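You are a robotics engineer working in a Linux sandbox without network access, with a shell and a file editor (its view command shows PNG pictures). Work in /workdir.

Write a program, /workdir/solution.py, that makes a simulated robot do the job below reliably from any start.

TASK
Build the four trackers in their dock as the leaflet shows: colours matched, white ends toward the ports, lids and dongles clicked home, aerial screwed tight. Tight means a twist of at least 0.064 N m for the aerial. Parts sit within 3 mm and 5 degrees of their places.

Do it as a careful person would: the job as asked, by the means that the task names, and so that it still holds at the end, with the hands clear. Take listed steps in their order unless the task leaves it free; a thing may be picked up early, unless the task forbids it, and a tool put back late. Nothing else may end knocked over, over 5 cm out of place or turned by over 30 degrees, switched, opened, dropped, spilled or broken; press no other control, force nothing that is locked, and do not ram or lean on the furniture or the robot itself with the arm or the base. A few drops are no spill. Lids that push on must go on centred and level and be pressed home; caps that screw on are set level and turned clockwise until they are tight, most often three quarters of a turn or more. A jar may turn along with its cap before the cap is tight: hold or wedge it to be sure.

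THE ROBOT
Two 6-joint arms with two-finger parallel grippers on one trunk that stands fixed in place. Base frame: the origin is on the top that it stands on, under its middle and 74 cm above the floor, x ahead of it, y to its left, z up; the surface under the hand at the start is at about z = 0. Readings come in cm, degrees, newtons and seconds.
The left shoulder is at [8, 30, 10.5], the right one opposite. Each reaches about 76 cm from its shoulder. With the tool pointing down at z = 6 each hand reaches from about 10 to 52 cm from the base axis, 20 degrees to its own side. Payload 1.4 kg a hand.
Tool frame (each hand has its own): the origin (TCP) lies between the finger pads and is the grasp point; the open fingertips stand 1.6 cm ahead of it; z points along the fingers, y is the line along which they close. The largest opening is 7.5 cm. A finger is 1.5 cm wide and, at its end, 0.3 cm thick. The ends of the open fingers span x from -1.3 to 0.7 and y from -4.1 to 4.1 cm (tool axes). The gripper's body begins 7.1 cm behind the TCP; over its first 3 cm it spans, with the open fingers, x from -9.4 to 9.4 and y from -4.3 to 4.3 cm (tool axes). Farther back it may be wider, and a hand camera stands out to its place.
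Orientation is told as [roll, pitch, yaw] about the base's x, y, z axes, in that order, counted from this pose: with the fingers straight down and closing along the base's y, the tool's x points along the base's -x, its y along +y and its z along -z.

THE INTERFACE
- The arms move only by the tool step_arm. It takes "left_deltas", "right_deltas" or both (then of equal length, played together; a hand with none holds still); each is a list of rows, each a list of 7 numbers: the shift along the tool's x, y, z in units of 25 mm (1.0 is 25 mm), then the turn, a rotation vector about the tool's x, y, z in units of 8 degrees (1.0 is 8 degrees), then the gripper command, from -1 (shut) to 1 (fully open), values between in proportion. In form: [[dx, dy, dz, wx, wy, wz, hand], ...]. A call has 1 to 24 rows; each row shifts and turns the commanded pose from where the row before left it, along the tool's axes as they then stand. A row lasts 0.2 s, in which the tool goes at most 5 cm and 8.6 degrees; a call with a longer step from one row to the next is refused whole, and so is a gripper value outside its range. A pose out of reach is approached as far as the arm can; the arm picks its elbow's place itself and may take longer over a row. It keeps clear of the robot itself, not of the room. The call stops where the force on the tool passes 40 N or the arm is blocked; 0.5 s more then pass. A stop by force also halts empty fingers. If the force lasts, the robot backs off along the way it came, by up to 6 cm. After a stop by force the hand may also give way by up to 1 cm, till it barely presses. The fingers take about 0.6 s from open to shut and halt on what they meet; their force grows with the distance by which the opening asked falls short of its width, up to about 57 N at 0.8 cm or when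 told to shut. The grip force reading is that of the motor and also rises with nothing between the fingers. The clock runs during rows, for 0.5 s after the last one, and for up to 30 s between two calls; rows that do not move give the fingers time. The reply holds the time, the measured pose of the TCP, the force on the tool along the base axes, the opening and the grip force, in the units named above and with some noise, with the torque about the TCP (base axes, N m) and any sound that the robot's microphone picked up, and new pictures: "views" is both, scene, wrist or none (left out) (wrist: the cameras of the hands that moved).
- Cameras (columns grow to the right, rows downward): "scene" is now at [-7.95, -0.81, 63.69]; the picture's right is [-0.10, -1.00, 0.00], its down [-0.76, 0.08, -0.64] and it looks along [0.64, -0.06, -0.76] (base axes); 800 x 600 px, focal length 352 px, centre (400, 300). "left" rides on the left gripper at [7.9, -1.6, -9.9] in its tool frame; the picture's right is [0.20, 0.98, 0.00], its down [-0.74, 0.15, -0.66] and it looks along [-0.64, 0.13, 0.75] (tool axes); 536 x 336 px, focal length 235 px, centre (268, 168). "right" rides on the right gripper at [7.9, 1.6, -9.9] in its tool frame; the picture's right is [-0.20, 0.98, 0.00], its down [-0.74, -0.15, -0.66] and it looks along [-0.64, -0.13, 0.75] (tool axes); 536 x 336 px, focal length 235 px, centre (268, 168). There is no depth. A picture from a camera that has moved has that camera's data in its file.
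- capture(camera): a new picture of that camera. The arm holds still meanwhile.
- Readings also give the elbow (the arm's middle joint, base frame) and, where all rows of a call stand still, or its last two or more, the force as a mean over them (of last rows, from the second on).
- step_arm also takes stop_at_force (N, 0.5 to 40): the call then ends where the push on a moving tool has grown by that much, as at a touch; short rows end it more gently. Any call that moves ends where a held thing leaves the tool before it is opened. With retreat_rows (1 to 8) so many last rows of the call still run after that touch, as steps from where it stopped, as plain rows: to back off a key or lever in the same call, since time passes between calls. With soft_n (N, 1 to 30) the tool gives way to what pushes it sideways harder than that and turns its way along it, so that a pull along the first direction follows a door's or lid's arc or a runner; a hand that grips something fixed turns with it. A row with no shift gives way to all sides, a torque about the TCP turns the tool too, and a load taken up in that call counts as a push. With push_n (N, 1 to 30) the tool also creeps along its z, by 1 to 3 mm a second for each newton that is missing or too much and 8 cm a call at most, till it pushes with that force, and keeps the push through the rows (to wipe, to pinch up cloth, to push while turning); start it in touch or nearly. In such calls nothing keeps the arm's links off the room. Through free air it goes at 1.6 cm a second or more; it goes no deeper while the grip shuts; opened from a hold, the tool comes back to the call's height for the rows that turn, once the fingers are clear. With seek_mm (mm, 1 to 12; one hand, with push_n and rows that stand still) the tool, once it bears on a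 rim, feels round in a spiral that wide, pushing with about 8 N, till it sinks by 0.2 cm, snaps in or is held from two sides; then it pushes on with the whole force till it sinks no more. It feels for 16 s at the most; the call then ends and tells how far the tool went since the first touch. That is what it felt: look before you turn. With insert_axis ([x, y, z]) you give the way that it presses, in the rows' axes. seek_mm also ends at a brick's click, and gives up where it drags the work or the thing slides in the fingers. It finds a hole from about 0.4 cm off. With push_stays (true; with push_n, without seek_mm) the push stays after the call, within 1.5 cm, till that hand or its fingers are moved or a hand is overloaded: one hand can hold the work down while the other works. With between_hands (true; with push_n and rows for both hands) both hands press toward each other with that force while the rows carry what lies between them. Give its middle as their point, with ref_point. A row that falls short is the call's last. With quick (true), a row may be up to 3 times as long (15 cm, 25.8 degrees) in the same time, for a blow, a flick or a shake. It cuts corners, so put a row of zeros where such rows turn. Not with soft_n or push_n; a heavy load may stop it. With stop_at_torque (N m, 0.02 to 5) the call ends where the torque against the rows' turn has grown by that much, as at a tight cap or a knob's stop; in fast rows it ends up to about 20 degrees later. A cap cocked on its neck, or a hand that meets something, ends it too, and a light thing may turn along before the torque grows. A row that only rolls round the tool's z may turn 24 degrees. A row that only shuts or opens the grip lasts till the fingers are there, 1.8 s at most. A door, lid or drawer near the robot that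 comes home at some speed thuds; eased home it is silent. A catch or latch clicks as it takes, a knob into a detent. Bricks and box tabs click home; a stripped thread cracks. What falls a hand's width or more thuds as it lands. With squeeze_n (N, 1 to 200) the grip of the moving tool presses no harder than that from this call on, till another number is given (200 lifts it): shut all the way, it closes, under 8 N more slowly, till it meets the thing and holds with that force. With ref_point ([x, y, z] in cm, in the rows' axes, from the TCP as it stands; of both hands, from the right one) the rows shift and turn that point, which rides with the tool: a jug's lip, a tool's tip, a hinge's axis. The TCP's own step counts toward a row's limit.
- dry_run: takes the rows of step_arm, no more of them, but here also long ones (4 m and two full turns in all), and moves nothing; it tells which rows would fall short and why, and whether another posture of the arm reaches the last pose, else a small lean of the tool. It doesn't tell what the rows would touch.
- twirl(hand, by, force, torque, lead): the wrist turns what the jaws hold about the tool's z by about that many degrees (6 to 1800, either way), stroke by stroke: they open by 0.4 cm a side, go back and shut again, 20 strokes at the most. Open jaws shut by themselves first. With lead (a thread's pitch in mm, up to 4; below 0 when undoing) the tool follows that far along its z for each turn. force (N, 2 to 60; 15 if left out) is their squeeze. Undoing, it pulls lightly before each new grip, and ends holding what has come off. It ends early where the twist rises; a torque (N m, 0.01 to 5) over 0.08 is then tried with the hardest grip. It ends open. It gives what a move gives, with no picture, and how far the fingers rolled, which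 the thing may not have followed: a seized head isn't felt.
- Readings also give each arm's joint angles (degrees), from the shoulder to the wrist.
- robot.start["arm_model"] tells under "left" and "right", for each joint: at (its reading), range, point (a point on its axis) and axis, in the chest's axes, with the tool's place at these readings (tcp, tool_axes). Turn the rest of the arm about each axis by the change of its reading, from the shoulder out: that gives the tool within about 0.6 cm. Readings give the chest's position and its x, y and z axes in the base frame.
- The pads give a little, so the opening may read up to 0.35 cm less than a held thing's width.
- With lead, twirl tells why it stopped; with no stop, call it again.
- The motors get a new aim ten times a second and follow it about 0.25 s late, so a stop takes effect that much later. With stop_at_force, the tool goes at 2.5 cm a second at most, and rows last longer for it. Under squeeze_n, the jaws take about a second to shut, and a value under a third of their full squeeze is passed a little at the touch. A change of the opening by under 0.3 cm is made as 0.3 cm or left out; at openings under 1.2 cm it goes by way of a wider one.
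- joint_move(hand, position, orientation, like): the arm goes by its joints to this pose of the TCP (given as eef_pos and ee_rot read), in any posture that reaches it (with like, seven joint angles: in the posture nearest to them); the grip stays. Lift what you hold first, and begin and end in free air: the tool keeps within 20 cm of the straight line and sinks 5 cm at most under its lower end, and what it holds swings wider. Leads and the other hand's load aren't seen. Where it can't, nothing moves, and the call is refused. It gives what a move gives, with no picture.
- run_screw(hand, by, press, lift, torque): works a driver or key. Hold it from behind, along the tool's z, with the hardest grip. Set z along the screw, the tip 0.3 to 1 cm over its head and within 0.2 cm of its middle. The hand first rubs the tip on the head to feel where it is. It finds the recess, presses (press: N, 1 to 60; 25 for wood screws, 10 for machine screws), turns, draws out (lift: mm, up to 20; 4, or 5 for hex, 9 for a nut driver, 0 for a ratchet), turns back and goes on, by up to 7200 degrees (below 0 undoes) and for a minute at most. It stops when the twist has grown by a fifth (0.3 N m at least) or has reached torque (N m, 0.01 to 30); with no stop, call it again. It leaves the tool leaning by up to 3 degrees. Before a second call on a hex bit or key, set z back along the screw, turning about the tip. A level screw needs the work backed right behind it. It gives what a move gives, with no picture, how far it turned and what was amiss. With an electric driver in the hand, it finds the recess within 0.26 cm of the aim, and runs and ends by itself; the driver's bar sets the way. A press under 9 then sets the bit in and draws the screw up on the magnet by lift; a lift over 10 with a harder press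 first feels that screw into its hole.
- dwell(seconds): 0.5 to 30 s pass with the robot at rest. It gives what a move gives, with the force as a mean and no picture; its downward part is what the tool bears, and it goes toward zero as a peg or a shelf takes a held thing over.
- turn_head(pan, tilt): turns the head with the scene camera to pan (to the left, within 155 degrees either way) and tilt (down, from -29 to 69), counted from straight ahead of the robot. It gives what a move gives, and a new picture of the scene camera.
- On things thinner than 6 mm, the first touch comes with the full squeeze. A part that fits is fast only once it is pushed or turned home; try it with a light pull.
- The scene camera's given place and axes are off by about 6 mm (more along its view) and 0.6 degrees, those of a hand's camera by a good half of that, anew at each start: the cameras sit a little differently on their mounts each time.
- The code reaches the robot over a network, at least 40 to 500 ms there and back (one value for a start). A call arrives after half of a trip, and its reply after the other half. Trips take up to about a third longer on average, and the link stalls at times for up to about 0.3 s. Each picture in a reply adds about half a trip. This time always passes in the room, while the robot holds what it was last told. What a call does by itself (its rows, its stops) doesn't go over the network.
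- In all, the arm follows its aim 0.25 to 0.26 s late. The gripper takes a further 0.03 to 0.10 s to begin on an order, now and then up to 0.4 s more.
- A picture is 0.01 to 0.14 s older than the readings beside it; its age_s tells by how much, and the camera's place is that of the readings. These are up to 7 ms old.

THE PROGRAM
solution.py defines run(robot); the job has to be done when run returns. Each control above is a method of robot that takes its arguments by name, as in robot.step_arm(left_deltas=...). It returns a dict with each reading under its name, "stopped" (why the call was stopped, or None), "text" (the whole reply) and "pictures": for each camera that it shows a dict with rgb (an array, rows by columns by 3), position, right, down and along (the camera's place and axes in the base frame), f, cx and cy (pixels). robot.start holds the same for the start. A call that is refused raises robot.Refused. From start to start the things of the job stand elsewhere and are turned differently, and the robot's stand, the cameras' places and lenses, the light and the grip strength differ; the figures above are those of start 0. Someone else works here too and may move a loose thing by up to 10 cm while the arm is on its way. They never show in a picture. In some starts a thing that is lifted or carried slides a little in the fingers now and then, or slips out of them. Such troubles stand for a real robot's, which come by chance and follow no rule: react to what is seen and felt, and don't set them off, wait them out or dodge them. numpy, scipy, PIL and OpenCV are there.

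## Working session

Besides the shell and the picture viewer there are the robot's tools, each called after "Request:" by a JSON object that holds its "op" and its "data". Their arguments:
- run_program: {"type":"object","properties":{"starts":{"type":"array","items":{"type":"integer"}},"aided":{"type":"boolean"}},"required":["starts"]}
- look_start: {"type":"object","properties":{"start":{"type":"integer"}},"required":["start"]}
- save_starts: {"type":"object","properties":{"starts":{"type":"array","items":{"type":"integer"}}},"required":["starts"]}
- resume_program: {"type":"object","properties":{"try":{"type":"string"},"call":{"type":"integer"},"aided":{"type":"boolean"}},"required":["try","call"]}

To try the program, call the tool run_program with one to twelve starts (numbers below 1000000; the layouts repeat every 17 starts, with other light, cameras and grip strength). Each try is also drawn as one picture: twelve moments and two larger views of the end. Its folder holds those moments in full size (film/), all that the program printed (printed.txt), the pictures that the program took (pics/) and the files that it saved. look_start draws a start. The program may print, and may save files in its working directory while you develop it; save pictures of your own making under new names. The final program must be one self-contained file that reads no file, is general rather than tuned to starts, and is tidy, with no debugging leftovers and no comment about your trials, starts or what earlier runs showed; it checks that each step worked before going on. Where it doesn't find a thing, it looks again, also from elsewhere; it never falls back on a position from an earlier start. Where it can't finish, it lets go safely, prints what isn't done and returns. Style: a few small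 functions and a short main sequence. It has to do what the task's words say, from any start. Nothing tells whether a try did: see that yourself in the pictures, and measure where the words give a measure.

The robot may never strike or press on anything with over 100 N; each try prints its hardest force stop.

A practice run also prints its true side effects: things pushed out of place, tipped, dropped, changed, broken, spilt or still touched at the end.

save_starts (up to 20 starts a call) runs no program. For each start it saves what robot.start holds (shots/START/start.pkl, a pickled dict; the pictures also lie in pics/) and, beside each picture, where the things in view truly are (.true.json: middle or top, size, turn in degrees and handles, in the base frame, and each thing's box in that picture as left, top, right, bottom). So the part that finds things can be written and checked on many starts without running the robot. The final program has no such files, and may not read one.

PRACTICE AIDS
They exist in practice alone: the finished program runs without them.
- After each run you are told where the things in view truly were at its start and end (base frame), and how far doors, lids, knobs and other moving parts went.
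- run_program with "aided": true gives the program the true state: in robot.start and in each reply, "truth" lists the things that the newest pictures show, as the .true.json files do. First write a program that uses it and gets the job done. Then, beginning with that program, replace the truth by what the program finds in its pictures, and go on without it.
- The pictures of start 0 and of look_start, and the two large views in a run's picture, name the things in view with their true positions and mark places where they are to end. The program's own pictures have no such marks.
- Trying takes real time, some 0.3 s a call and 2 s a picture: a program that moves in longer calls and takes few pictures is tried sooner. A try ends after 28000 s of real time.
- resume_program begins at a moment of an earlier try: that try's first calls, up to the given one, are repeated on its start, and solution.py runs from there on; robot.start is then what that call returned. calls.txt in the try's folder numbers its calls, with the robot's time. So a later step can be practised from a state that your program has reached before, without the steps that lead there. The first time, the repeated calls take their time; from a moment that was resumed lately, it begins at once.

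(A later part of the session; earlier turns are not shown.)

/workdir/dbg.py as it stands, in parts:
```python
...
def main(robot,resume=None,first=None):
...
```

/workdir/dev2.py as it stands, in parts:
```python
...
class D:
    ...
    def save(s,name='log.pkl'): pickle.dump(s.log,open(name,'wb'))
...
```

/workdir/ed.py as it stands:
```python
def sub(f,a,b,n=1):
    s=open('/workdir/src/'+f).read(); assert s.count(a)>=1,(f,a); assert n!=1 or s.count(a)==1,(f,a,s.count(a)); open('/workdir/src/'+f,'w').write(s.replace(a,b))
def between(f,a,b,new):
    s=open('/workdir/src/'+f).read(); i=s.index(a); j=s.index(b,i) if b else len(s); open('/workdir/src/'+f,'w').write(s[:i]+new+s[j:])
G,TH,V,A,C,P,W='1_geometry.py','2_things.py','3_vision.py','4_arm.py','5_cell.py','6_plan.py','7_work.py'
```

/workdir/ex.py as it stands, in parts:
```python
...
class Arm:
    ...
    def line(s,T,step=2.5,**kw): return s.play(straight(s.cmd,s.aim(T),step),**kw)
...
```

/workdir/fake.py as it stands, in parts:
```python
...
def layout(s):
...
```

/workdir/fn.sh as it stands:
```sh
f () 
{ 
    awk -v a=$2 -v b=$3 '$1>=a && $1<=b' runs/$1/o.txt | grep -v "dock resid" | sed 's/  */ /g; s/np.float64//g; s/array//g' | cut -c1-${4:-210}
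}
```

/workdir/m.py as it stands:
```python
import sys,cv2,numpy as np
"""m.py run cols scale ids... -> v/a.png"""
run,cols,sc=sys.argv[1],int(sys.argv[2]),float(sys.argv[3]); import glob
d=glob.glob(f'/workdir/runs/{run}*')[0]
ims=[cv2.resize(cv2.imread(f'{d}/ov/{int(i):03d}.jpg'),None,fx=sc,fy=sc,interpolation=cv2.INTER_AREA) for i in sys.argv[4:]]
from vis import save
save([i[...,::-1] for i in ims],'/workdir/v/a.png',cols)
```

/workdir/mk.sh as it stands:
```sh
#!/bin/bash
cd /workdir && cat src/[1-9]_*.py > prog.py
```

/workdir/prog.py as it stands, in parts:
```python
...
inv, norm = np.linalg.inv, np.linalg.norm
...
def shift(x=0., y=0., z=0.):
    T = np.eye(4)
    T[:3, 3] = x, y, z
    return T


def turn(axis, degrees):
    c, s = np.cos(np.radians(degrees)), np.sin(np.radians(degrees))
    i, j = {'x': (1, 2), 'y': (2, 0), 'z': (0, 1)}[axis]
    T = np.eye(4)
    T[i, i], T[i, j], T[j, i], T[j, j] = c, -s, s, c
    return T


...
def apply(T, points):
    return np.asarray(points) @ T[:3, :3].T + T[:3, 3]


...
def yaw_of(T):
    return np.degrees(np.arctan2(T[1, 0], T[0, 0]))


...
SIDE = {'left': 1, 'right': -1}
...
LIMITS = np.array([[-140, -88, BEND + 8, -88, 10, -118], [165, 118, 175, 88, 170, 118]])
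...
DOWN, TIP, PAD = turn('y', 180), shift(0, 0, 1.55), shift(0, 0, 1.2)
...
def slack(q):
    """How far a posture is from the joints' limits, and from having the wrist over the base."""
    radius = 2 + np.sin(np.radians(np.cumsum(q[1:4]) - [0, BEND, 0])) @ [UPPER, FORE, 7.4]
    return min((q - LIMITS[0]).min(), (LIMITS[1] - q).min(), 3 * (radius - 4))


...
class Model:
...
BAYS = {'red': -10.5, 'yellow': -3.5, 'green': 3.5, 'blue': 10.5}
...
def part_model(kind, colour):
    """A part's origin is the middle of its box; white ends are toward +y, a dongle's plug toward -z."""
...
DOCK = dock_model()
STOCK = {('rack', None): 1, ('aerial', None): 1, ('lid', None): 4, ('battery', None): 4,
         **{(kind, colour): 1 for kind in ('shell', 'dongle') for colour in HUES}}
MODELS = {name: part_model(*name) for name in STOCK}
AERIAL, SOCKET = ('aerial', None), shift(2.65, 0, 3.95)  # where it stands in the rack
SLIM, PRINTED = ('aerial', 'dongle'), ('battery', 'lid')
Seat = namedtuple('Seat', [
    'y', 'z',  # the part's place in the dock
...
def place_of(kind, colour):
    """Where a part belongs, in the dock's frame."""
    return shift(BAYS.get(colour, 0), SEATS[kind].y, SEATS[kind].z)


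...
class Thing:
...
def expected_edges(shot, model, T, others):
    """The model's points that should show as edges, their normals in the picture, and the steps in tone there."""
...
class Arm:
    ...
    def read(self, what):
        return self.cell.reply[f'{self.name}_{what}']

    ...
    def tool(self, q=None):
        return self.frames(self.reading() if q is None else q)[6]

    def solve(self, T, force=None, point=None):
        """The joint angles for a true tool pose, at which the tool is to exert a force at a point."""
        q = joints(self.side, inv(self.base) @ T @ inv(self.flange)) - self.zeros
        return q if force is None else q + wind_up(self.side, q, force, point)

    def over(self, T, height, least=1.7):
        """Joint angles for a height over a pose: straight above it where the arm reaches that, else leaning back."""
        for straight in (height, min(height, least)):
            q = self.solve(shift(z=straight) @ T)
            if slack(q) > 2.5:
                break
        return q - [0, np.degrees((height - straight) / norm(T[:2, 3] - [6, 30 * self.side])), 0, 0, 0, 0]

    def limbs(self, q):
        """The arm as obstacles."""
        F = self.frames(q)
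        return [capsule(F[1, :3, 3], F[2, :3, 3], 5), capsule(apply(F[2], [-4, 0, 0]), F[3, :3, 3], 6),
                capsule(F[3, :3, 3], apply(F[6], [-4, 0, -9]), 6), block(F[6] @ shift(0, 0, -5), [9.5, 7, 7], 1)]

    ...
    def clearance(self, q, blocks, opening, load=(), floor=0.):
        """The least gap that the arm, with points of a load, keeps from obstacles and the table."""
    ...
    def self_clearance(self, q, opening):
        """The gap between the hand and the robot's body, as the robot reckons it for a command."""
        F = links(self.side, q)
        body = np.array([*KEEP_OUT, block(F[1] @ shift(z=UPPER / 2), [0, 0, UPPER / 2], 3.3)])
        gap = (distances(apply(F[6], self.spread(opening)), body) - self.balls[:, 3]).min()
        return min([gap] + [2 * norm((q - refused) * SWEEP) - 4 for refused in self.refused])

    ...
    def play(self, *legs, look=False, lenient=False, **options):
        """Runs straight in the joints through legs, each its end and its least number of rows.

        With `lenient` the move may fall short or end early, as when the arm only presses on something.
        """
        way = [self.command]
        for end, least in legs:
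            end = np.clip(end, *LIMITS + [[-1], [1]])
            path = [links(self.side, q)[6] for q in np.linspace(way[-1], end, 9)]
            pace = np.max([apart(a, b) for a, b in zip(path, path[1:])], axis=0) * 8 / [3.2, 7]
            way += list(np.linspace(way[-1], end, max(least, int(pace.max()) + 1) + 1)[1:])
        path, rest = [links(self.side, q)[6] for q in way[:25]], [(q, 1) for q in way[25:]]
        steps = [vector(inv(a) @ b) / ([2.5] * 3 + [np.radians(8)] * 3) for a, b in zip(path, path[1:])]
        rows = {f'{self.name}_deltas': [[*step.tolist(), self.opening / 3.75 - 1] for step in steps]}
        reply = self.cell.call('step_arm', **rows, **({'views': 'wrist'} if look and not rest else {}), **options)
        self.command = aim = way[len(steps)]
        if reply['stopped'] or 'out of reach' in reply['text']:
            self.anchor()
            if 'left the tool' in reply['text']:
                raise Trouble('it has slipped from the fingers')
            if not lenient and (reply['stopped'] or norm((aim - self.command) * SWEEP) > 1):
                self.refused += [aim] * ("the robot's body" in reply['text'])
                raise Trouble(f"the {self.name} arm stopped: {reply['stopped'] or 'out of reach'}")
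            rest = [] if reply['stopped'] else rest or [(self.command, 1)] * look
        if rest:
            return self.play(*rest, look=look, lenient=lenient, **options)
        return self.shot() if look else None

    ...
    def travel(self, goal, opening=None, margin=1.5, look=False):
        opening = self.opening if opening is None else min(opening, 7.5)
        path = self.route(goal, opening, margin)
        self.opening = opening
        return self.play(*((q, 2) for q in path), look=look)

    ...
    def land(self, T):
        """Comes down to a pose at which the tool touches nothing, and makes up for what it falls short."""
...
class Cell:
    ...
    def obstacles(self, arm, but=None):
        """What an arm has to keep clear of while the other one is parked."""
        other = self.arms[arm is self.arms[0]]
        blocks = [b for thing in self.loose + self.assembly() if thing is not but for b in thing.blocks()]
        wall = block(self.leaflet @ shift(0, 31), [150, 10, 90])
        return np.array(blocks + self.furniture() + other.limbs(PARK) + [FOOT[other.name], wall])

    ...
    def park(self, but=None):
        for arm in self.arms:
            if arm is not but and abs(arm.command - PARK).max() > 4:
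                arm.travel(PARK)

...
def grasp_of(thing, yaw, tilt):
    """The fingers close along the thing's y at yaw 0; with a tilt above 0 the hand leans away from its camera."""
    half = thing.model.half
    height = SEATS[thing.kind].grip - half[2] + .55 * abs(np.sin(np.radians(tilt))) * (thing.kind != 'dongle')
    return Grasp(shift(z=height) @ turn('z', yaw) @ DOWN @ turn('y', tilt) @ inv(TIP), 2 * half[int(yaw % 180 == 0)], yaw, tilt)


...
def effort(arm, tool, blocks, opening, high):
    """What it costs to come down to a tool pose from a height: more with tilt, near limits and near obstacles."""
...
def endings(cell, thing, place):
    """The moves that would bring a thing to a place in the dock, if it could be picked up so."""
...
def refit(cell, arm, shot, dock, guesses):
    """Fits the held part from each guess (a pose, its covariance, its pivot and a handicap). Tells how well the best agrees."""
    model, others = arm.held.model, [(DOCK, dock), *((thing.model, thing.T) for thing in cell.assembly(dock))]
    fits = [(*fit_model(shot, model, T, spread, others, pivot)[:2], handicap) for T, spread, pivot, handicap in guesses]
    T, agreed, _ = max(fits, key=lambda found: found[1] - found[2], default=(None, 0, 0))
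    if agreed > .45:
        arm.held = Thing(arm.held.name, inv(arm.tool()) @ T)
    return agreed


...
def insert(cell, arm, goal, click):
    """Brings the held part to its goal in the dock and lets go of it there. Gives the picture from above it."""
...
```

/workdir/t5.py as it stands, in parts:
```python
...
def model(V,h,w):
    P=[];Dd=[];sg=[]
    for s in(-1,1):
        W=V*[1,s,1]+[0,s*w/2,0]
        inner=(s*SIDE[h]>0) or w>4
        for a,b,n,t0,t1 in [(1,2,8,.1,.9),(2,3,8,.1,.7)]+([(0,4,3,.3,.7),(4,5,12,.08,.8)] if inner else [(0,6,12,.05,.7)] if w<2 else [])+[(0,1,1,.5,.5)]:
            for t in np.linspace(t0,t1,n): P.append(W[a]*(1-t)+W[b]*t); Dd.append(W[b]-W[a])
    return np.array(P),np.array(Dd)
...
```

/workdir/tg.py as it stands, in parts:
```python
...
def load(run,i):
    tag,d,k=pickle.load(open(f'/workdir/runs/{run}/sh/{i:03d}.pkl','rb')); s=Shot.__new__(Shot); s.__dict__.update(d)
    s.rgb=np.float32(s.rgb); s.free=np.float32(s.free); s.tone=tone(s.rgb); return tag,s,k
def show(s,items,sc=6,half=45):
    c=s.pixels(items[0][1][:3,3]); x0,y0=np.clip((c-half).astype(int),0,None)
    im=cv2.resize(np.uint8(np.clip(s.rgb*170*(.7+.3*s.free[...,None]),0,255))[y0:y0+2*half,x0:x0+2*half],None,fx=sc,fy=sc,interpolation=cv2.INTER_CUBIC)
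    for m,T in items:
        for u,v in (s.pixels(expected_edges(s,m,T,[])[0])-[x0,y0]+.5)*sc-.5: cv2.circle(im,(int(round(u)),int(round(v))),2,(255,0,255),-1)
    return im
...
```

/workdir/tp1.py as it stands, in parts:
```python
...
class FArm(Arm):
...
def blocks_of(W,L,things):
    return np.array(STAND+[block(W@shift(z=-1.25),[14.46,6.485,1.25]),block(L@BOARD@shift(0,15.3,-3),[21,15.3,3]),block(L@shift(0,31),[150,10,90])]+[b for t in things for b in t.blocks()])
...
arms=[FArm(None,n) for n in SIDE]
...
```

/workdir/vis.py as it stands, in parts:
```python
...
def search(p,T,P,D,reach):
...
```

View /workdir/runs/046_start234/film.png

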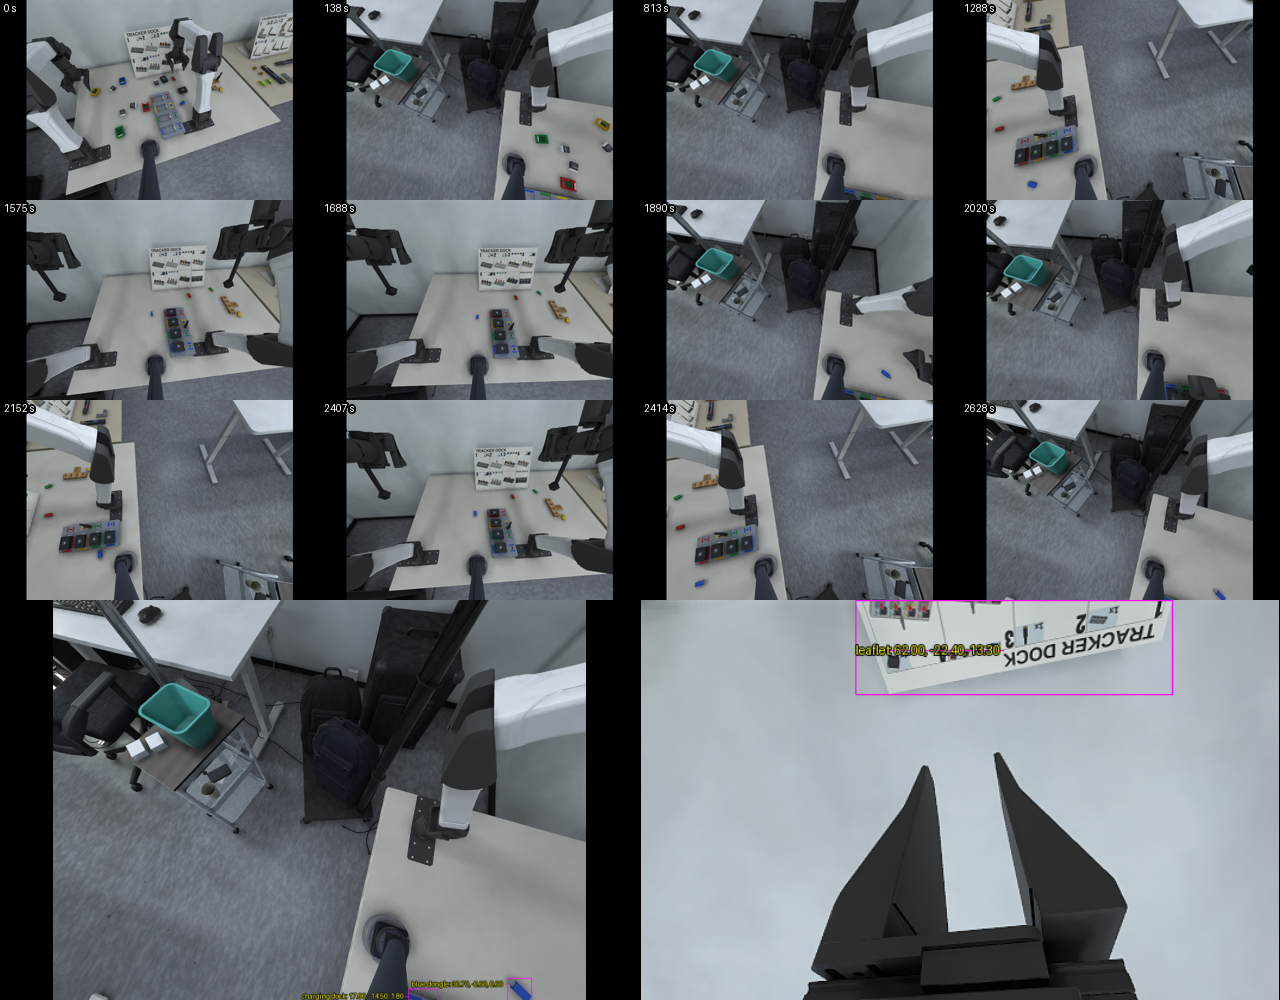

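```bash
cd /workdir; export OMP_NUM_THREADS=1; cat > t16.py <<'E'
from tp1 import *
np.set_printoptions(precision=1,suppress=True,linewidth=200)
W,L,out=layout(int(sys.argv[1])); x=BAYS[sys.argv[2]]
th=[Thing(('aerial',None),W@shift(0,4.4,4.25))]+[Thing(('lid',None),W@shift(x,-2.2,1.8)) for x in BAYS.values()]
for a in arms:
    o=arms[a is arms[0]]; B=np.vstack([blocks_of(W,L,th),FOOT[o.name]]+o.limbs(PARK)); d=Thing(('dongle','red'),W@place_of('dongle',sys.argv[2]))
    for yaw in range(0,360,90):
        for t in range(-64,65,8):
            g=grasp_of(d,yaw,t); tool=shift(z=.55)@d.T@g.T; q=a.solve(tool); qp=a.solve(tool,[0,0,-16],apply(tool,TIP[:3,3]))
            sl=min(slack(q),slack(a.over(tool,3)))
            if sl>-3: print(a.name,yaw,t,'slack %.1f clear %.2f self %.2f pressed %.2f'%(sl,a.clearance(q,B,g.width+.35),a.self_clearance(q,g.width),a.self_clearance(qp,g.width)),q)
E
python3 t16.py 13 blue
```

```text
left 90 -64 slack 46.5 clear -1.71 self -1.71 pressed -3.76 [ 87.7  12.9 128.5 -25.4  87.9  -1. ]
left 90 -56 slack 55.2 clear -1.68 self -1.68 pressed -3.14 [ 87.8  13.8 119.8  -9.5  88.2  -1.2]
left 90 -48 slack 65.2 clear -0.95 self -0.95 pressed -2.33 [ 87.9  16.7 109.8   5.5  88.4  -1.4]
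left 90 -40 slack 61.4 clear 0.34 self 0.11 pressed -2.60 [88.  21.4 98.5 20.1 88.7 -1.5]
left 90 -32 slack 46.9 clear 1.97 self 0.03 pressed -1.63 [88.1 27.6 85.8 34.6 89.  -1.6]
left 90 -24 slack 31.5 clear 0.57 self -0.04 pressed -0.08 [88.2 35.5 70.9 49.6 89.3 -1.6]
left 90 -16 slack 13.1 clear -1.02 self -0.12 pressed -1.14 [88.3 46.1 51.7 66.2 89.5 -1.6]
right 0 -24 slack 1.6 clear 1.11 self -0.52 pressed -1.57 [  66.7  -31.5  139.1   82.4   68.1 -115.2]
right 0 -16 slack 5.1 clear 2.04 self -0.46 pressed -2.19 [  78.9  -36.   140.    79.1   74.3 -101.6]
right 0 -8 slack 4.9 clear 2.63 self -0.44 pressed -2.42 [ 92.2 -37.7 140.8  76.6  82.  -87.8]
right 0 0 slack 6.2 clear 2.65 self -0.44 pressed -2.21 [105.1 -36.5 141.4  75.2  90.  -74.9]
right 0 8 slack 6.4 clear 2.63 self -0.49 pressed -1.67 [116.3 -32.7 141.7  74.6  97.2 -63.5]
right 0 16 slack 6.0 clear 2.61 self -0.54 pressed -1.26 [125.2 -26.9 141.7  74.6 103.  -53.7]
right 0 24 slack 5.4 clear 2.58 self -0.59 pressed -0.75 [132.1 -19.8 141.5  74.9 107.6 -45.4]
right 0 32 slack 4.6 clear 2.52 self -0.63 pressed -0.00 [137.1 -11.7 141.   75.3 111.1 -38.2]
right 0 40 slack 3.9 clear 2.41 self -0.69 pressed 0.85 [140.9  -3.  140.3  75.8 113.9 -31.9]
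right 0 48 slack 3.2 clear 2.33 self -0.92 pressed 1.64 [143.6   5.9 139.3  76.6 116.2 -26.3]
right 0 56 slack 5.9 clear 2.06 self -1.12 pressed 1.55 [145.5  15.1 138.   77.6 118.  -21. ]
right 0 64 slack 4.9 clear 0.54 self -1.24 pressed 1.42 [146.7  24.3 136.5  78.9 119.6 -16.1]
right 90 56 slack 1.4 clear 1.33 self -6.78 pressed -6.26 [-77.7  -9.8 166.6  78.6  79.8   6.9]
right 90 64 slack 3.9 clear -0.36 self -6.48 pressed -6.13 [-78.9   7.3 166.6  69.7  80.1   4.9]
right 180 -32 slack 0.5 clear 2.58 self -0.65 pressed -1.48 [112.1 -30.5 140.3  83.5 119.4 115.6]
right 180 -24 slack 4.7 clear 2.59 self -0.60 pressed -2.09 [100.1 -35.6 140.6  79.5 113.6 101. ]
right 180 -16 slack 5.3 clear 2.61 self -0.55 pressed -2.49 [ 86.8 -37.9 140.7  76.3 106.   86.7]
right 180 -8 slack 7.2 clear 2.63 self -0.50 pressed -2.43 [ 73.8 -37.2 140.7  74.3  97.7  73.6]
right 180 0 slack 7.8 clear 2.30 self -0.44 pressed -1.98 [ 62.4 -33.8 140.3  73.5  90.   62.4]
right 180 8 slack 7.4 clear 1.20 self -0.44 pressed -1.05 [ 53.3 -28.3 139.7  73.5  83.6  53. ]
right 180 16 slack 6.6 clear 0.54 self -0.47 pressed 0.04 [ 46.2 -21.6 138.8  74.   78.5  45.1]
right 180 24 slack 5.5 clear -0.10 self -0.52 pressed 1.14 [ 40.9 -14.  137.8  74.8  74.6  38.4]
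right 180 32 slack 4.3 clear 0.02 self -0.56 pressed 2.18 [ 36.9  -5.9 136.6  75.9  71.4  32.5]
right 180 40 slack 3.0 clear -1.17 self -0.61 pressed 3.10 [ 34.    2.5 135.2  77.2  68.9  27.3]
right 180 48 slack 4.9 clear -1.59 self -0.66 pressed 3.87 [ 31.9  10.9 133.6  78.7  66.9  22.6]
right 180 56 slack 3.4 clear -1.07 self -0.70 pressed 4.48 [ 30.4  19.5 132.   80.5  65.2  18.2]
right 180 64 slack 1.6 clear -0.87 self -0.73 pressed 4.91 [ 29.4  28.  130.3  82.5  63.8  13.9]
right 270 -32 slack 4.1 clear 2.82 self -4.81 pressed -4.25 [ 74.9 -66.2 150.1  65.   82.1 -12.9]
right 270 -24 slack 11.6 clear 2.90 self -5.53 pressed -4.48 [ 79.7 -55.5 147.   64.9  85.8  -9.4]
right 270 -16 slack 16.3 clear 2.98 self -4.31 pressed -5.48 [ 82.3 -45.2 143.6  65.7  87.9  -7.4]
right 270 -8 slack 14.1 clear 2.90 self -3.14 pressed -4.07 [ 83.8 -35.3 140.1  67.2  89.1  -6.1]
right 270 0 slack 11.7 clear 2.70 self -2.07 pressed -2.45 [ 84.8 -25.8 136.5  69.3  90.   -5.2]
right 270 8 slack 9.0 clear 2.34 self -1.11 pressed -0.83 [ 85.5 -16.7 132.8  71.8  90.6  -4.4]
right 270 16 slack 6.1 clear 1.97 self -0.28 pressed 0.70 [ 86.1  -7.9 129.2  74.6  91.1  -3.8]
right 270 24 slack 3.1 clear 1.61 self -0.07 pressed -0.04 [ 86.4   0.6 125.7  77.7  91.4  -3.3]
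right 270 32 slack 3.1 clear 1.22 self 0.02 pressed -2.07 [ 86.7   8.7 122.3  80.9  91.7  -2.8]
right 270 40 slack -0.0 clear 0.21 self 0.10 pressed -3.28 [ 86.9  16.6 119.1  84.2  92.   -2.3]
```

```bash
cd /workdir; export OMP_NUM_THREADS=1; cat > e8.py <<'E'
from ed import *
sub(A,"end = np.clip(end, *LIMITS + [[-1], [1]])","end = np.clip(end, *LIMITS + [[.3], [-.3]])")
sub(TH,"MODELS = {name: part_model(*name) for name in STOCK}\n","""MODELS = {name: part_model(*name) for name in STOCK}
# A held dongle is fitted by its body alone: from behind, its plug just mirrors the table.
HELD = {name: Model(model.half, *model.prisms[:2 if name[0] == 'dongle' else None]) for name, model in MODELS.items()}
""")
sub(W,"model, others = arm.held.model, [(DOCK","model, others = HELD[arm.held.name], [(DOCK")
E
python3 e8.py; ./mk.sh; cat > solution.py <<'E'
import sys
sys.path.insert(0, '/workdir')
import dbg
from dbg import *
dbg.VERB, dbg.KEEP = True, True
def first(c):
    arm=c.arms[1]; c.park(but=arm); blocks=c.obstacles(arm); best=[]
    for yaw in range(0,360,30):
        for tilt in (0,-16,16,-30,30):
            T=c.dock@shift(0,6.485+1.5,-1.6)@turn('z',yaw)@DOWN@turn('y',tilt)@inv(TIP)
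            T2=c.dock@shift(0,-6.485-1.5,-1.6)@turn('z',yaw)@DOWN@turn('y',tilt)@inv(TIP)
            T3=c.dock@shift(14.46+1.5,0,-1.6)@turn('z',yaw)@DOWN@turn('y',tilt)@inv(TIP)
            best+=[(effort(arm,X,blocks,0,4),k,yaw,tilt,X) for k,X in enumerate((T,T2,T3))]
    best.sort(key=lambda b:b[0])
    for k in range(3): print([(round(b[0],1),)+b[1:4] for b in best if b[1]==k][:3])
    _,k,yaw,tilt,T=[b for b in best if b[1]==2][0]
    d=-c.dock[:3,0]
    arm.travel(arm.over(T,4),0); arm.land(T)
    for s in np.arange(1,5.6,.5):
        arm.play((arm.solve(shift(*s*d)@T),4),look=True,lenient=True); D=[t for t in S['truth'] if 'dock' in t['name']]
        print(s,((arm.tool()@TIP-T@TIP)[:3,3]),arm.read('force'),D and (D[0]['centre'],D[0]['yaw']))
    raise SystemExit
def run(robot):
    dbg.main(robot,'/workdir/runs/046_start234/ck/258.pkl',first)
E
```

```text
(no output)
```

Request:
{"op": "resume_program", "data": {"try": "046_start234", "call": 258, "aided": true}}

```text
start 234: the program ran to its end; ended at 800 s after 12 calls; force stops 0; side effects: dock base is still touched; picture: runs/047_start234/film.png
truly, at the start (base frame, cm): charging dock middle [17.9, -14.5, 1.8], turned -180.0 degrees; red tracker shell middle [25.7, -3.4, 1.0], turned -92.0 degrees; battery middle [46.8, 16.3, 0.8], turned 40.0 degrees; yellow tracker shell middle [47.4, 27.9, 1.0], turned 61.0 degrees; battery middle [25.6, 11.3, 0.8], turned 93.0 degrees; green tracker shell middle [14.2, 14.2, 1.0], turned 98.0 degrees; battery middle [29.0, 4.1, 0.8], turned 167.0 degrees; blue tracker shell middle [52.1, 8.6, 1.0], turned 91.0 degrees; battery middle [43.6, -15.2, 0.8], turned -89.0 degrees; tracker lid middle [47.5, -62.3, 0.7], turned 58.0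 degrees; red dongle middle [44.2, -29.0, 0.6], turned -83.0 degrees; tracker lid middle [31.5, -31.3, 0.7], turned -177.0 degrees; yellow dongle middle [24.6, -58.0, 0.6], turned -120.0 degrees; tracker lid middle [45.0, -21.7, 0.7], turned -81.0 degrees; green dongle middle [47.9, -48.4, 0.6], turned 117.0 degrees; tracker lid middle [32.0, -47.0, 0.7], turned -65.0 degrees
truly, at the end (base frame, cm): charging dock middle [17.9, -14.5, 1.8], turned -180.0 degrees; battery middle [28.3, -12.2, 3.8], turned -180.0 degrees; yellow tracker shell middle [21.3, -12.3, 3.0], turned -180.0 degrees; green tracker shell middle [14.4, -12.3, 3.0], turned -180.0 degrees; blue tracker shell middle [7.3, -12.4, 3.0], turned -180.0 degrees; tracker lid middle [14.4, -12.3, 4.3], turned 0.0 degrees; tracker lid middle [7.3, -12.4, 4.3], turned 1.0 degrees
[(np.float64(0.0), 0, 120, 0), (np.float64(1.2), 0, 120, 16), (np.float64(1.2), 0, 150, 16)]
[(np.float64(0.0), 1, 180, 0), (np.float64(0.0), 1, 210, 0), (np.float64(0.0), 1, 240, 0)]
[(np.float64(0.0), 2, 0, 0), (np.float64(0.0), 2, 30, 0), (np.float64(1.2), 2, 0, 16)]
1.0 [0.63 0.11 0.05] [-0.7, 0.2, 0.8] ([17.9, -14.5, 1.8], -180.0)
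1.5 [0.73 0.13 0.04] [-2.5, -1.0, 2.0] ([17.9, -14.5, 1.8], -180.0)
2.0 [0.72 0.12 0.06] [-3.8, -0.7, 3.5] ([17.9, -14.5, 1.8], -180.0)
2.5 [0.71 0.09 0.09] [-5.5, -0.2, 2.2] ([17.9, -14.5, 1.8], -180.0)
3.0 [0.7  0.08 0.08] [-6.7, -1.5, 7.1] ([17.9, -14.5, 1.8], -180.0)
3.5 [0.69 0.05 0.11] [-8.7, -2.4, 6.0] ([17.9, -14.5, 1.8], -180.0)
4.0 [0.68 0.03 0.13] [-9.8, -2.0, 7.7] ([17.9, -14.5, 1.8], -180.0)
4.5 [0.66 0.   0.14] [-10.5, -2.1, 6.2] ([17.9, -14.5, 1.8], -180.0)
5.0 [ 0.64 -0.03  0.16] [-12.3, -2.8, 9.3] ([17.9, -14.5, 1.8], -180.0)
5.5 [ 0.64 -0.07  0.18] [-13.3, -3.2, 8.9] ([17.9, -14.5, 1.8], -180.0)
calls 270 fitted 13 real 366s
```

```bash
cd /workdir; python3 - <<'E'
s=open('solution.py').read()
s=s.replace("for s in np.arange(1,5.6,.5):","for s in np.arange(8,33,3.):").replace("arm.solve(shift(*s*d)@T)","arm.solve(shift(*2*d)@T,s*d,apply(T,TIP[:3,3]))")
s=s.replace("    raise SystemExit","        if (arm.tool()@TIP-T@TIP)[0,3]>1.5: break\n    raise SystemExit")
open('solution.py','w').write(s)
E
```

```text
(no output)
```

Request:
{"op": "resume_program", "data": {"try": "046_start234", "call": 258, "aided": true}}

```text
start 234: the program ran to its end; ended at 789 s after 5 calls; force stops 0; side effects: dock base is still touched; picture: runs/048_start234/film.png
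truly, at the start (base frame, cm): charging dock middle [17.9, -14.5, 1.8], turned -180.0 degrees; red tracker shell middle [25.7, -3.4, 1.0], turned -92.0 degrees; battery middle [46.8, 16.3, 0.8], turned 40.0 degrees; yellow tracker shell middle [47.4, 27.9, 1.0], turned 61.0 degrees; battery middle [25.6, 11.3, 0.8], turned 93.0 degrees; green tracker shell middle [14.2, 14.2, 1.0], turned 98.0 degrees; battery middle [29.0, 4.1, 0.8], turned 167.0 degrees; blue tracker shell middle [52.1, 8.6, 1.0], turned 91.0 degrees; battery middle [43.6, -15.2, 0.8], turned -89.0 degrees; tracker lid middle [47.5, -62.3, 0.7], turned 58.0 degrees; red dongle middle [44.2, -29.0, 0.6], turned -83.0 degrees; tracker lid middle [31.5, -31.3, 0.7], turned -177.0 degrees; yellow dongle middle [24.6, -58.0, 0.6], turned -120.0 degrees; tracker lid middle [45.0, -21.7, 0.7], turned -81.0 degrees; green dongle middle [47.9, -48.4, 0.6], turned 117.0 degrees; tracker lid middle [32.0, -47.0, 0.7], turned -65.0 degrees
truly, at the end (base frame, cm): charging dock middle [20.5, -14.5, 1.8], turned -179.0 degrees; green tracker shell middle [16.9, -12.4, 3.0], turned -179.0 degrees; blue tracker shell middle [9.9, -12.6, 3.0], turned -179.0 degrees; tracker lid middle [16.9, -12.4, 4.3], turned 1.0 degrees; tracker lid middle [9.9, -12.6, 4.3], turned 1.0 degrees
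[(np.float64(0.0), 0, 120, 0), (np.float64(1.2), 0, 120, 16), (np.float64(1.2), 0, 150, 16)]
[(np.float64(0.0), 1, 180, 0), (np.float64(0.0), 1, 210, 0), (np.float64(0.0), 1, 240, 0)]
[(np.float64(0.0), 2, 0, 0), (np.float64(0.0), 2, 30, 0), (np.float64(1.2), 2, 0, 16)]
8.0 [ 1.13 -0.55 -0.01] [-12.7, -1.6, 1.9] ([18.1, -14.5, 1.8], -180.0)
11.0 [ 1.22 -0.62 -0.03] [-15.1, -2.1, 2.6] ([18.2, -14.5, 1.8], -180.0)
14.0 [ 3.57 -1.11  0.05] [-10.9, -0.3, 0.4] ([20.5, -14.5, 1.8], -179.0)
calls 263 fitted 13 real 8s
```

```bash
cd /workdir; export OMP_NUM_THREADS=1; cat tp3.py | head -30; cat > t17.py <<'E'
from tp1 import *
class FCell(Cell):
    def __init__(c,s):
        W,L,out=layout(s); c.arms=[FArm(c,n) for n in SIDE]; c.dock,c.leaflet=W,L; c.loose=[Thing(*o) for o in out if o[0][0] in('dongle','rack')]; c.setbacks=0; c.distrusted=[]
        c.fitted=[Thing(AERIAL,place_of('aerial',None))]+[Thing(('lid',None),place_of('lid',k)) for k in BAYS]+[Thing(('shell',k),place_of('shell',k)) for k in BAYS]
if __name__=='__main__':
  for s in map(int,sys.argv[1:]):
    c=FCell(s); W=c.dock; line=[]
    for d in ((0,0),(3,0),(-3,0),(0,3),(0,-3)):
        c.dock=W@shift(*d); r=[]
        for k in BAYS:
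            t=Thing(('dongle',k),c.dock@place_of('dongle',k)); E=endings(c,t,place_of('dongle',k))
            r.append('%s/%s'%tuple('%.0f'%min([m.cost for m in E if (m.final.yaw+yaw_of(m.goal))%180//45%4==j],default=99) for j in (2,0)))
        line.append(' '.join(r))
        if max(min(map(float,x.split('/'))) for x in r)<4 and d==(0,0): break
    print(s,' | '.join(line),flush=True)
E
(python3 t17.py 0 1 2 3 4 5 6 7 8 > v/a.txt 2>&1 &  python3 t17.py 9 10 11 12 13 14 15 16 > v/b.txt 2>&1; wait); cat v/a.txt v/b.txt | cut -c1-250
```

```text
from tp1 import *
import prog
class FCell(Cell):
    def __init__(c,s):
        c.dock,c.leaflet,out=layout(s); c.arms=[FArm(c,n) for n in SIDE]; c.loose=[Thing(n,T) for n,T in out]; c.fitted=[]; c.setbacks=0
def why(c,th,place,e,L):
    t=th[0]; print('  FAIL',t.name,t.T[:3,3].round(1),round(yaw_of(t.T)),e)
    if 'way' in str(e):
        tb=e.__traceback__
        while tb.tb_next: tb=tb.tb_next
        f=tb.tb_frame.f_locals; a=f['self']; print('   ',f['ends'].round(),[a.tool(q)[:3,3].round() for q in f['ends']],f['least'],a.held is not None, [round(slack(q)) for q in f['ends']]); return
    ends=endings(c,t,place); print('    ends',len(ends),[(m.arm.name[0],m.final.yaw,m.final.tilt,m.grasp.tilt,round(m.cost)) for m in ends[:5]])
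    near=sorted((round(float(distances(t.T[None,:3,3],np.array(o.blocks())).min()),1),o.kind) for o in c.loose if o is not t)[:3]; print('    near',near,'leaf',apply(inv(c.leaflet),t.T[:3,3]).round(1),'dock',apply(inv(c.dock),t.T[:3,3]).round(1))
    sp,high=berth(t)
    for a in c.arms:
        B=c.obstacles(a,t); o=[]
        for g in (upright_grasps(t) if t.T[2,2]>.7 else lying_grasps(t)):
            Q=[a.solve(shift(z=z)@t.T@g.T) for z in(0,.7,high/2,high)]
            if slack(Q[0])>-3: o.append('%d,%d:%.0f/%.0f/%.1f/%.1f'%(g.yaw,g.tilt,slack(Q[0]),slack(Q[3]),a.clearance(Q[0],B,g.width+sp),min(a.clearance(q,B,g.width+sp) for q in Q[1:])))
        if o: print('    ',a.name,*o[:26])
def sim(s,verbose=False):
    c=FCell(s); o=[]; t0=time.time(); hi=0
    def go(arm,h,T,op):
        nonlocal hi
        for a in c.arms:
            if a is not arm and abs(a.command-PARK).max()>1: a.route(PARK,a.opening,1.5); a.command=PARK.copy()
        q=arm.over(T,h); p=arm.route(q,op,1.5); arm.command=q; arm.opening=op; hi=max(hi,len(p)); return len(p)
    for kind in SEATS:
        cols=[None] if kind=='aerial' else sorted(BAYS,key=lambda k:norm(abs(apply(c.dock,[BAYS[k],4.4,0])[:2]-[6,0])-[0,30]))
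        for col in cols:
0 0/0 0/0 0/1 0/0
1 0/0 0/0 0/0 0/0
2 0/0 1/0 1/0 0/0
3 0/0 0/0 0/0 0/0
4 0/0 0/0 0/0 0/0
5 0/0 1/0 1/0 0/0
6 0/0 0/0 0/0 0/0
7 0/0 0/0 0/0 0/0
8 0/0 0/0 0/0 0/0
9 0/0 0/0 0/0 0/0
10 0/0 1/0 0/0 0/0
11 1/24 0/3 0/0 0/0
12 0/0 0/0 0/1 0/1
13 0/0 0/0 0/1 28/99 | 0/0 0/0 5/3 99/34 | 0/0 0/0 0/1 10/6 | 0/0 0/0 1/3 99/99 | 0/0 0/0 0/0 1/0
14 1/1 1/1 1/1 0/0
15 0/0 3/0 0/0 0/0
16 0/0 0/0 0/0 0/0
```

```bash
cd /workdir; cat > fi.py <<'E'
import re,glob,sys,collections
R=collections.defaultdict(list)
for f in sorted(sum((glob.glob(f'runs/{p}*/o.txt') for p in sys.argv[1:]),[])):
    kind=None; last=None
    for l in open(f):
        m=re.search(r"=== install \('(\w+)'",l)
        if m: kind=m[1]
        m=re.search(r'feel_in (\w+) mm \[(.*?), (.*?), (.*?)\]',l)
        if m: last=[m[1][0],float(m[4]),(float(m[2])**2+float(m[3])**2)**.5]; R[kind].append(last)
        if 'click False' in l: last[0]='c'
        if 'ASTRAY' in l: last[0]='a'
for k,v in R.items():
    for t in 'TFca':
        z=sorted(round(x[1],1) for x in v if x[0]==t)
        if z: print(k,t,len(z),z if len(z)<25 else z[:3]+['..']+z[len(z)//2:len(z)//2+1]+['..']+z[-14:] if t=='T' else z[:20])
E
python3 fi.py 040 044 046
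```

```text
aerial T 12 [1.6, 2.3, 2.4, 2.4, 2.7, 3.0, 3.2, 3.8, 3.9, 4.0, 4.1, 5.4]
aerial F 9 [7.0, 7.2, 7.2, 7.4, 7.5, 7.5, 7.6, 8.2, 9.5]
shell T 46 [-1.6, -1.6, -1.5, '..', -0.8, '..', -0.4, -0.4, -0.3, -0.3, -0.3, -0.2, -0.2, -0.1, -0.0, 0.1, 0.3, 0.5, 0.8, 1.7]
shell F 9 [2.9, 2.9, 3.0, 3.0, 3.0, 3.1, 3.2, 3.2, 4.0]
battery T 37 [-2.1, -2.1, -2.0, '..', -0.6, '..', -0.0, 0.3, 0.3, 0.5, 0.5, 0.9, 0.9, 1.5, 1.6, 1.8, 2.0, 2.4, 2.6, 3.4]
battery F 77 [5.4, 5.5, 5.7, 5.8, 5.9, 6.1, 6.1, 6.1, 6.5, 12.1, 12.1, 12.2, 12.3, 12.3, 12.4, 12.5, 12.5, 12.5, 12.6, 12.6]
battery a 2 [-2.0, -1.2]
lid T 32 [-1.0, -0.6, -0.5, '..', 0.3, '..', 0.3, 0.3, 0.4, 0.4, 0.4, 0.5, 0.6, 0.7, 0.9, 0.9, 1.0, 1.0, 1.9, 2.1]
lid F 4 [1.8, 2.2, 2.4, 3.1]
lid c 2 [1.4, 2.1]
dongle T 31 [-0.2, 0.1, 0.1, '..', 5.5, '..', 5.8, 5.8, 5.8, 5.9, 6.2, 6.4, 6.4, 6.7, 6.9, 7.0, 7.0, 7.1, 7.3, 7.5]
dongle F 52 [-4.5, 5.0, 5.7, 7.6, 7.7, 8.1, 8.1, 8.2, 8.2, 8.3, 8.4, 8.6, 8.6, 8.7, 8.7, 9.0, 9.0, 9.0, 9.0, 9.1]
dongle c 3 [7.8, 7.8, 7.9]
```

```bash
cd /workdir; python3 fi.py 046; . ./fn.sh; f 046_start224 95 135 220 | grep -v "notice"| head -30;  f 046_start224 365 374 220; f 046_start223 88 93 200; python3 m.py 046_start224 4 0.42 106 107 114 115
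```

```text
aerial T 4 [2.4, 3.0, 3.9, 4.1]
aerial F 1 [9.5]
shell T 16 [-1.6, -1.6, -1.5, -1.4, -1.3, -1.2, -1.2, -1.1, -1.0, -0.9, -0.8, -0.4, -0.4, -0.3, -0.2, 0.5]
battery T 16 [-1.5, -1.5, -1.4, -1.3, -1.2, -0.8, -0.7, -0.7, -0.6, 0.3, 0.3, 0.5, 0.5, 0.9, 2.6, 3.4]
battery F 1 [6.1]
lid T 16 [-0.4, -0.4, -0.2, -0.2, -0.1, 0.2, 0.3, 0.3, 0.4, 0.4, 0.5, 0.6, 0.7, 0.9, 0.9, 1.0]
lid F 2 [2.4, 3.1]
lid c 2 [1.4, 2.1]
dongle T 18 [-0.2, 0.1, 0.1, 0.5, 0.6, 0.8, 4.6, 4.8, 5.1, 5.4, 5.5, 6.2, 6.4, 6.4, 6.9, 7.0, 7.1, 7.3]
dongle F 46 [-4.5, 5.0, 5.7, 7.6, 7.7, 8.1, 8.1, 8.2, 8.2, 8.3, 8.4, 8.6, 8.7, 9.0, 9.0, 9.0, 9.1, 9.2, 9.3, 9.6]
dongle c 3 [7.8, 7.8, 7.9]
 95 370 took w 4.31 of 4.36 43.3
 96 374 sight 0.75 mm [0.0, 0.2, -0.0] deg [0.3, 0.1, 0.1] true-est in dock [0.5, -0.6, 1.6] tilt 1/0 im22 
 97 377 sight 0.82 mm [-0.0, 0.1, 0.1] deg [0.0, 0.1, 0.1] true-est in dock [0.3, -0.0, 0.8] tilt 0/1 im23 
 98 379 sight 0.73 mm [-0.0, -0.0, -0.0] deg [-0.0, 0.1, 0.0] true-est in dock [0.5, 0.3, 1.4] tilt 1/0 im24 
 100 390 feel_in True mm [-1.1, 1.9, -1.6] deg [0.7, 0.7, -0.1]
 103 394 INSPECT ('shell', 'yellow') ok agreed 0.93 mm [0.5, 0.5, -0.5] deg [0.5, 0.0, -0.0] TRUE off [1.1, 0.1, 0.8] yaw 0 tilt 0 im25
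 103 394 === install ('shell', 'green') 3.5 real 211s
 103 394 plan 0.3s right ('shell', 'green') [ 7.8 14.9 0.7] q0.81 yaw 90 tilt -16 -16 cost 2.6 [ 3.5 -2.2] 
 106 408 straddle q0.90 mm [0.7, -0.8, 0.5] deg [-0.1, 0.0, -0.0] im27
 108 411 straddle moved mm [0.7, -0.8, 0.5] deg [-0.1, 0.0, -0.0] true-est [1.9, -1.9, 0.6] yaw 12/12 tilt 0 landed mm [0.5, -1.4, 0.4] deg [0.1, -0.1, -0.1]
 110 413 took w 4.31 of 4.36 44.7
 111 417 > step_arm stopped in row 12 (right hand): the held thing left the tool; the commanded pose is now the measured one ['stopped in row 12 (right hand): the held thing left the tool; the commanded pose is now the m
 112 418 !! install it has slipped from the fingers
 112 418 PRINT Trying again: it has slipped from the fingers.
 112 418 recover
 120 446 FALLEN 5.2s ('shell', 'green') merit 0.69 perched [26.64 -4.61 3.42] up [0. 0. 1.] from [-1. 3.] true-est [0.6, -3.9, 1.8] yaw 46/43 tilt 0 im28 im29 im30
 126 468 survey 15 dock mm [3.4, 1.3, 0.0] deg [0.0, 0.0, 0.9] bat:0.89 bat:0.78 lid:0.98 bat:0.77 bat:0.76 lid:0.95 lid:0.94 lid:0.89 gdon:0.84 ydon:0.82 bdon:0.79 rac:0.74 gshe:0.70 rdon:0.66 bshe:0.62
 126 468 === install ('shell', 'green') 3.5 real 255s
 126 468 plan 0.2s left ('shell', 'green') [26.6 -4.6 3.4] q0.70 yaw 0 tilt 0 0 cost 1.7 ASIDE [42. -3.] up [0. 0. 1.]->[0. 0. 1.]
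 128 482 straddle q0.91 mm [0.2, -1.3, -0.6] deg [-0.0, -0.6, 2.8] im32
 130 485 straddle moved mm [0.2, -1.3, -0.6] deg [-0.0, -0.6, 2.8] true-est [-0.4, -3.1, 2.3] yaw 46/46 tilt 0 landed mm [0.8, -0.2, 0.0] deg [0.1, 0.3, -0.2]
 132 488 took w 5.93 of 5.98 45.3
 132 488 set down [42. -3. 0.93]
 366 1040 took w 3.69 of 4.76 42.4
 366 1040 set down [22. 12. 0.59]
 371 1052 plan 0.3s right ('dongle', 'yellow') [22. 12. 0.6] q1.00 yaw 90 tilt 66 0 cost 5.0 [-3.5 4.4] 
 372 1056 notice im107 gone [] new []
 373 1058 straddle q0.14 mm [1.2, 0.2, 10.7] deg [0.0, -179.8, 0.0] im108
 373 1058 !! straddle it is not under the hand
 373 1058 !! take it is not under the hand
 373 1058 !! install it is not under the hand
 373 1058 PRINT Trying again: it is not under the hand.
 373 1058 recover
 88 347 straddle moved mm [-0.9, 0.0, -0.2] deg [-0.0, 0.0, -0.3] true-est [-0.8, 1.3, -1.2] yaw 107/106 tilt 0 landed mm [0.7, 0.8, 1.1] deg [-0.1, 0.3, -0.2]
 90 350 took w 5.92 of 5.98 43.5
 91 352 > step_arm stopped in row 8 (left hand): the held thing left the tool; the commanded pose is now the measured one ['stopped in row 8 (left hand): the held thing left the tool; the commanded po
 92 353 !! install it has slipped from the fingers
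 92 353 PRINT Trying again: it has slipped from the fingers.
 92 353 recover
```

```bash
cd /workdir; export OMP_NUM_THREADS=1; . ./fn.sh; f 046_start225 40 75 200 | head -24; cat > t18.py <<'E'
from tg import *
import glob,re
ims=[]
for d in sorted(glob.glob('runs/04[4-6]*/o.txt')):
    run=d.split('/')[1]; n=0
    for l in open(d):
        m=re.search(r' (gauge|sight) (\d\S+).* im(\d+)',l)
        if not m: continue
        tag,s,k=load(run,int(m[3]))
        if k['name'][0]!='aerial': break
        n+=1
        if n in (1,3):
            oth=[(DOCK,k['dock'])]; T=k['tool']@k['held']; E=expected_edges(s,MODELS[AERIAL],T,oth)
            im=cv2.resize(show(s,[(MODELS[AERIAL],T)],3,60),(270,270)); cv2.putText(im,'%s %s a%s n%d'%(run[-3:],m[3],m[2],len(E[0])),(3,14),0,.5,(255,255,0),1); ims.append(im)
save(ims[:18],'v/a.png',6)
E
python3 t18.py
```

```text
 40 141 set down [29.5 6. 4.25]
 50 170 dock not seen im5
 50 170 FALLEN 4.8s ('aerial', None) merit 0.05 NONE [29.72 6.15 4.08] up [-0.06 0.12 -0.99] from [0. 0.] no truth im6 im7 im8
 56 192 survey 22 dock mm [-0.1, -0.2, 0.0] deg [0.0, 0.0, 0.5] bat:0.92 bat:0.90 yshe:0.85 lid:0.97 bat:0.96 lid:0.96 bat:0.94 gdon:0.93 bdon:0.92 lid:0.90 rac:0.86 bshe:0.84 rshe:0.80 rdon:0.78 rac:
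 56 192 === install ('aerial', None) 0.0 real 112s
 56 192 explore; lacks [('aerial', None)]
 57 203 notice im9 gone [(('lid', None), ([23., 48.])), (('lid', None), ([24., 43.]))] new []
 57 203 explored 20 bat:0.97 bat:0.97 bdon:0.88 aer:0.86 rshe:0.85 bshe:0.78 lid:0.97 bat:0.96 lid:0.96 gdon:0.93 bat:0.92 lid:0.90 rac:0.86 yshe:0.85 rdon:0.78 rac:0.77 gshe:0.69 lid:0.67 lid:0.65 yd
 57 203 plan 0.3s right ('aerial', None) [29.7 5.7 4.7] q0.86 yaw 360 tilt 0 0 cost 0.3 [0. 4.4] 
 59 212 notice im10 gone [] new []
 60 214 straddle q0.63 mm [1.0, -1.4, -0.2] deg [-0.3, 0.1, -0.0] im11
 66 220 straddle moved mm [1.0, -1.4, -0.2] deg [-0.3, 0.1, -0.0] true-est [2.0, 0.3, -3.5] yaw -129/-0 tilt 0 landed mm [-0.3, 0.0, -1.7] deg [0.0, 0.2, 0.2]
 68 223 took w 1.47 of 1.52 43.3
 69 228 sight 0.85 mm [0.4, 0.0, -2.0] deg [-0.3, 0.2, 0.0] true-est in dock [-0.6, -1.4, -0.8] tilt 1/0 im12 
 70 230 sight 0.78 mm [0.0, 0.0, 0.1] deg [-0.0, -0.2, -0.0] true-est in dock [-2.1, -0.6, 0.2] tilt 1/1 im13 
 71 232 sight 0.76 mm [0.0, 0.0, 0.0] deg [0.0, -0.0, -0.0] true-est in dock [-1.8, -0.2, -0.4] tilt 1/0 im14 
 72 237 feel_in True mm [0.1, -0.1, 4.1] deg [-0.1, 0.0, -0.1]
 75 240 INSPECT ('aerial', None) ok agreed 0.89 mm [1.1, -0.2, 1.0] deg [-0.1, 0.1, -0.2] TRUE off [-0.9, 0.2, 4.5] yaw -129 tilt 0 im15
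 75 240 tighten
```

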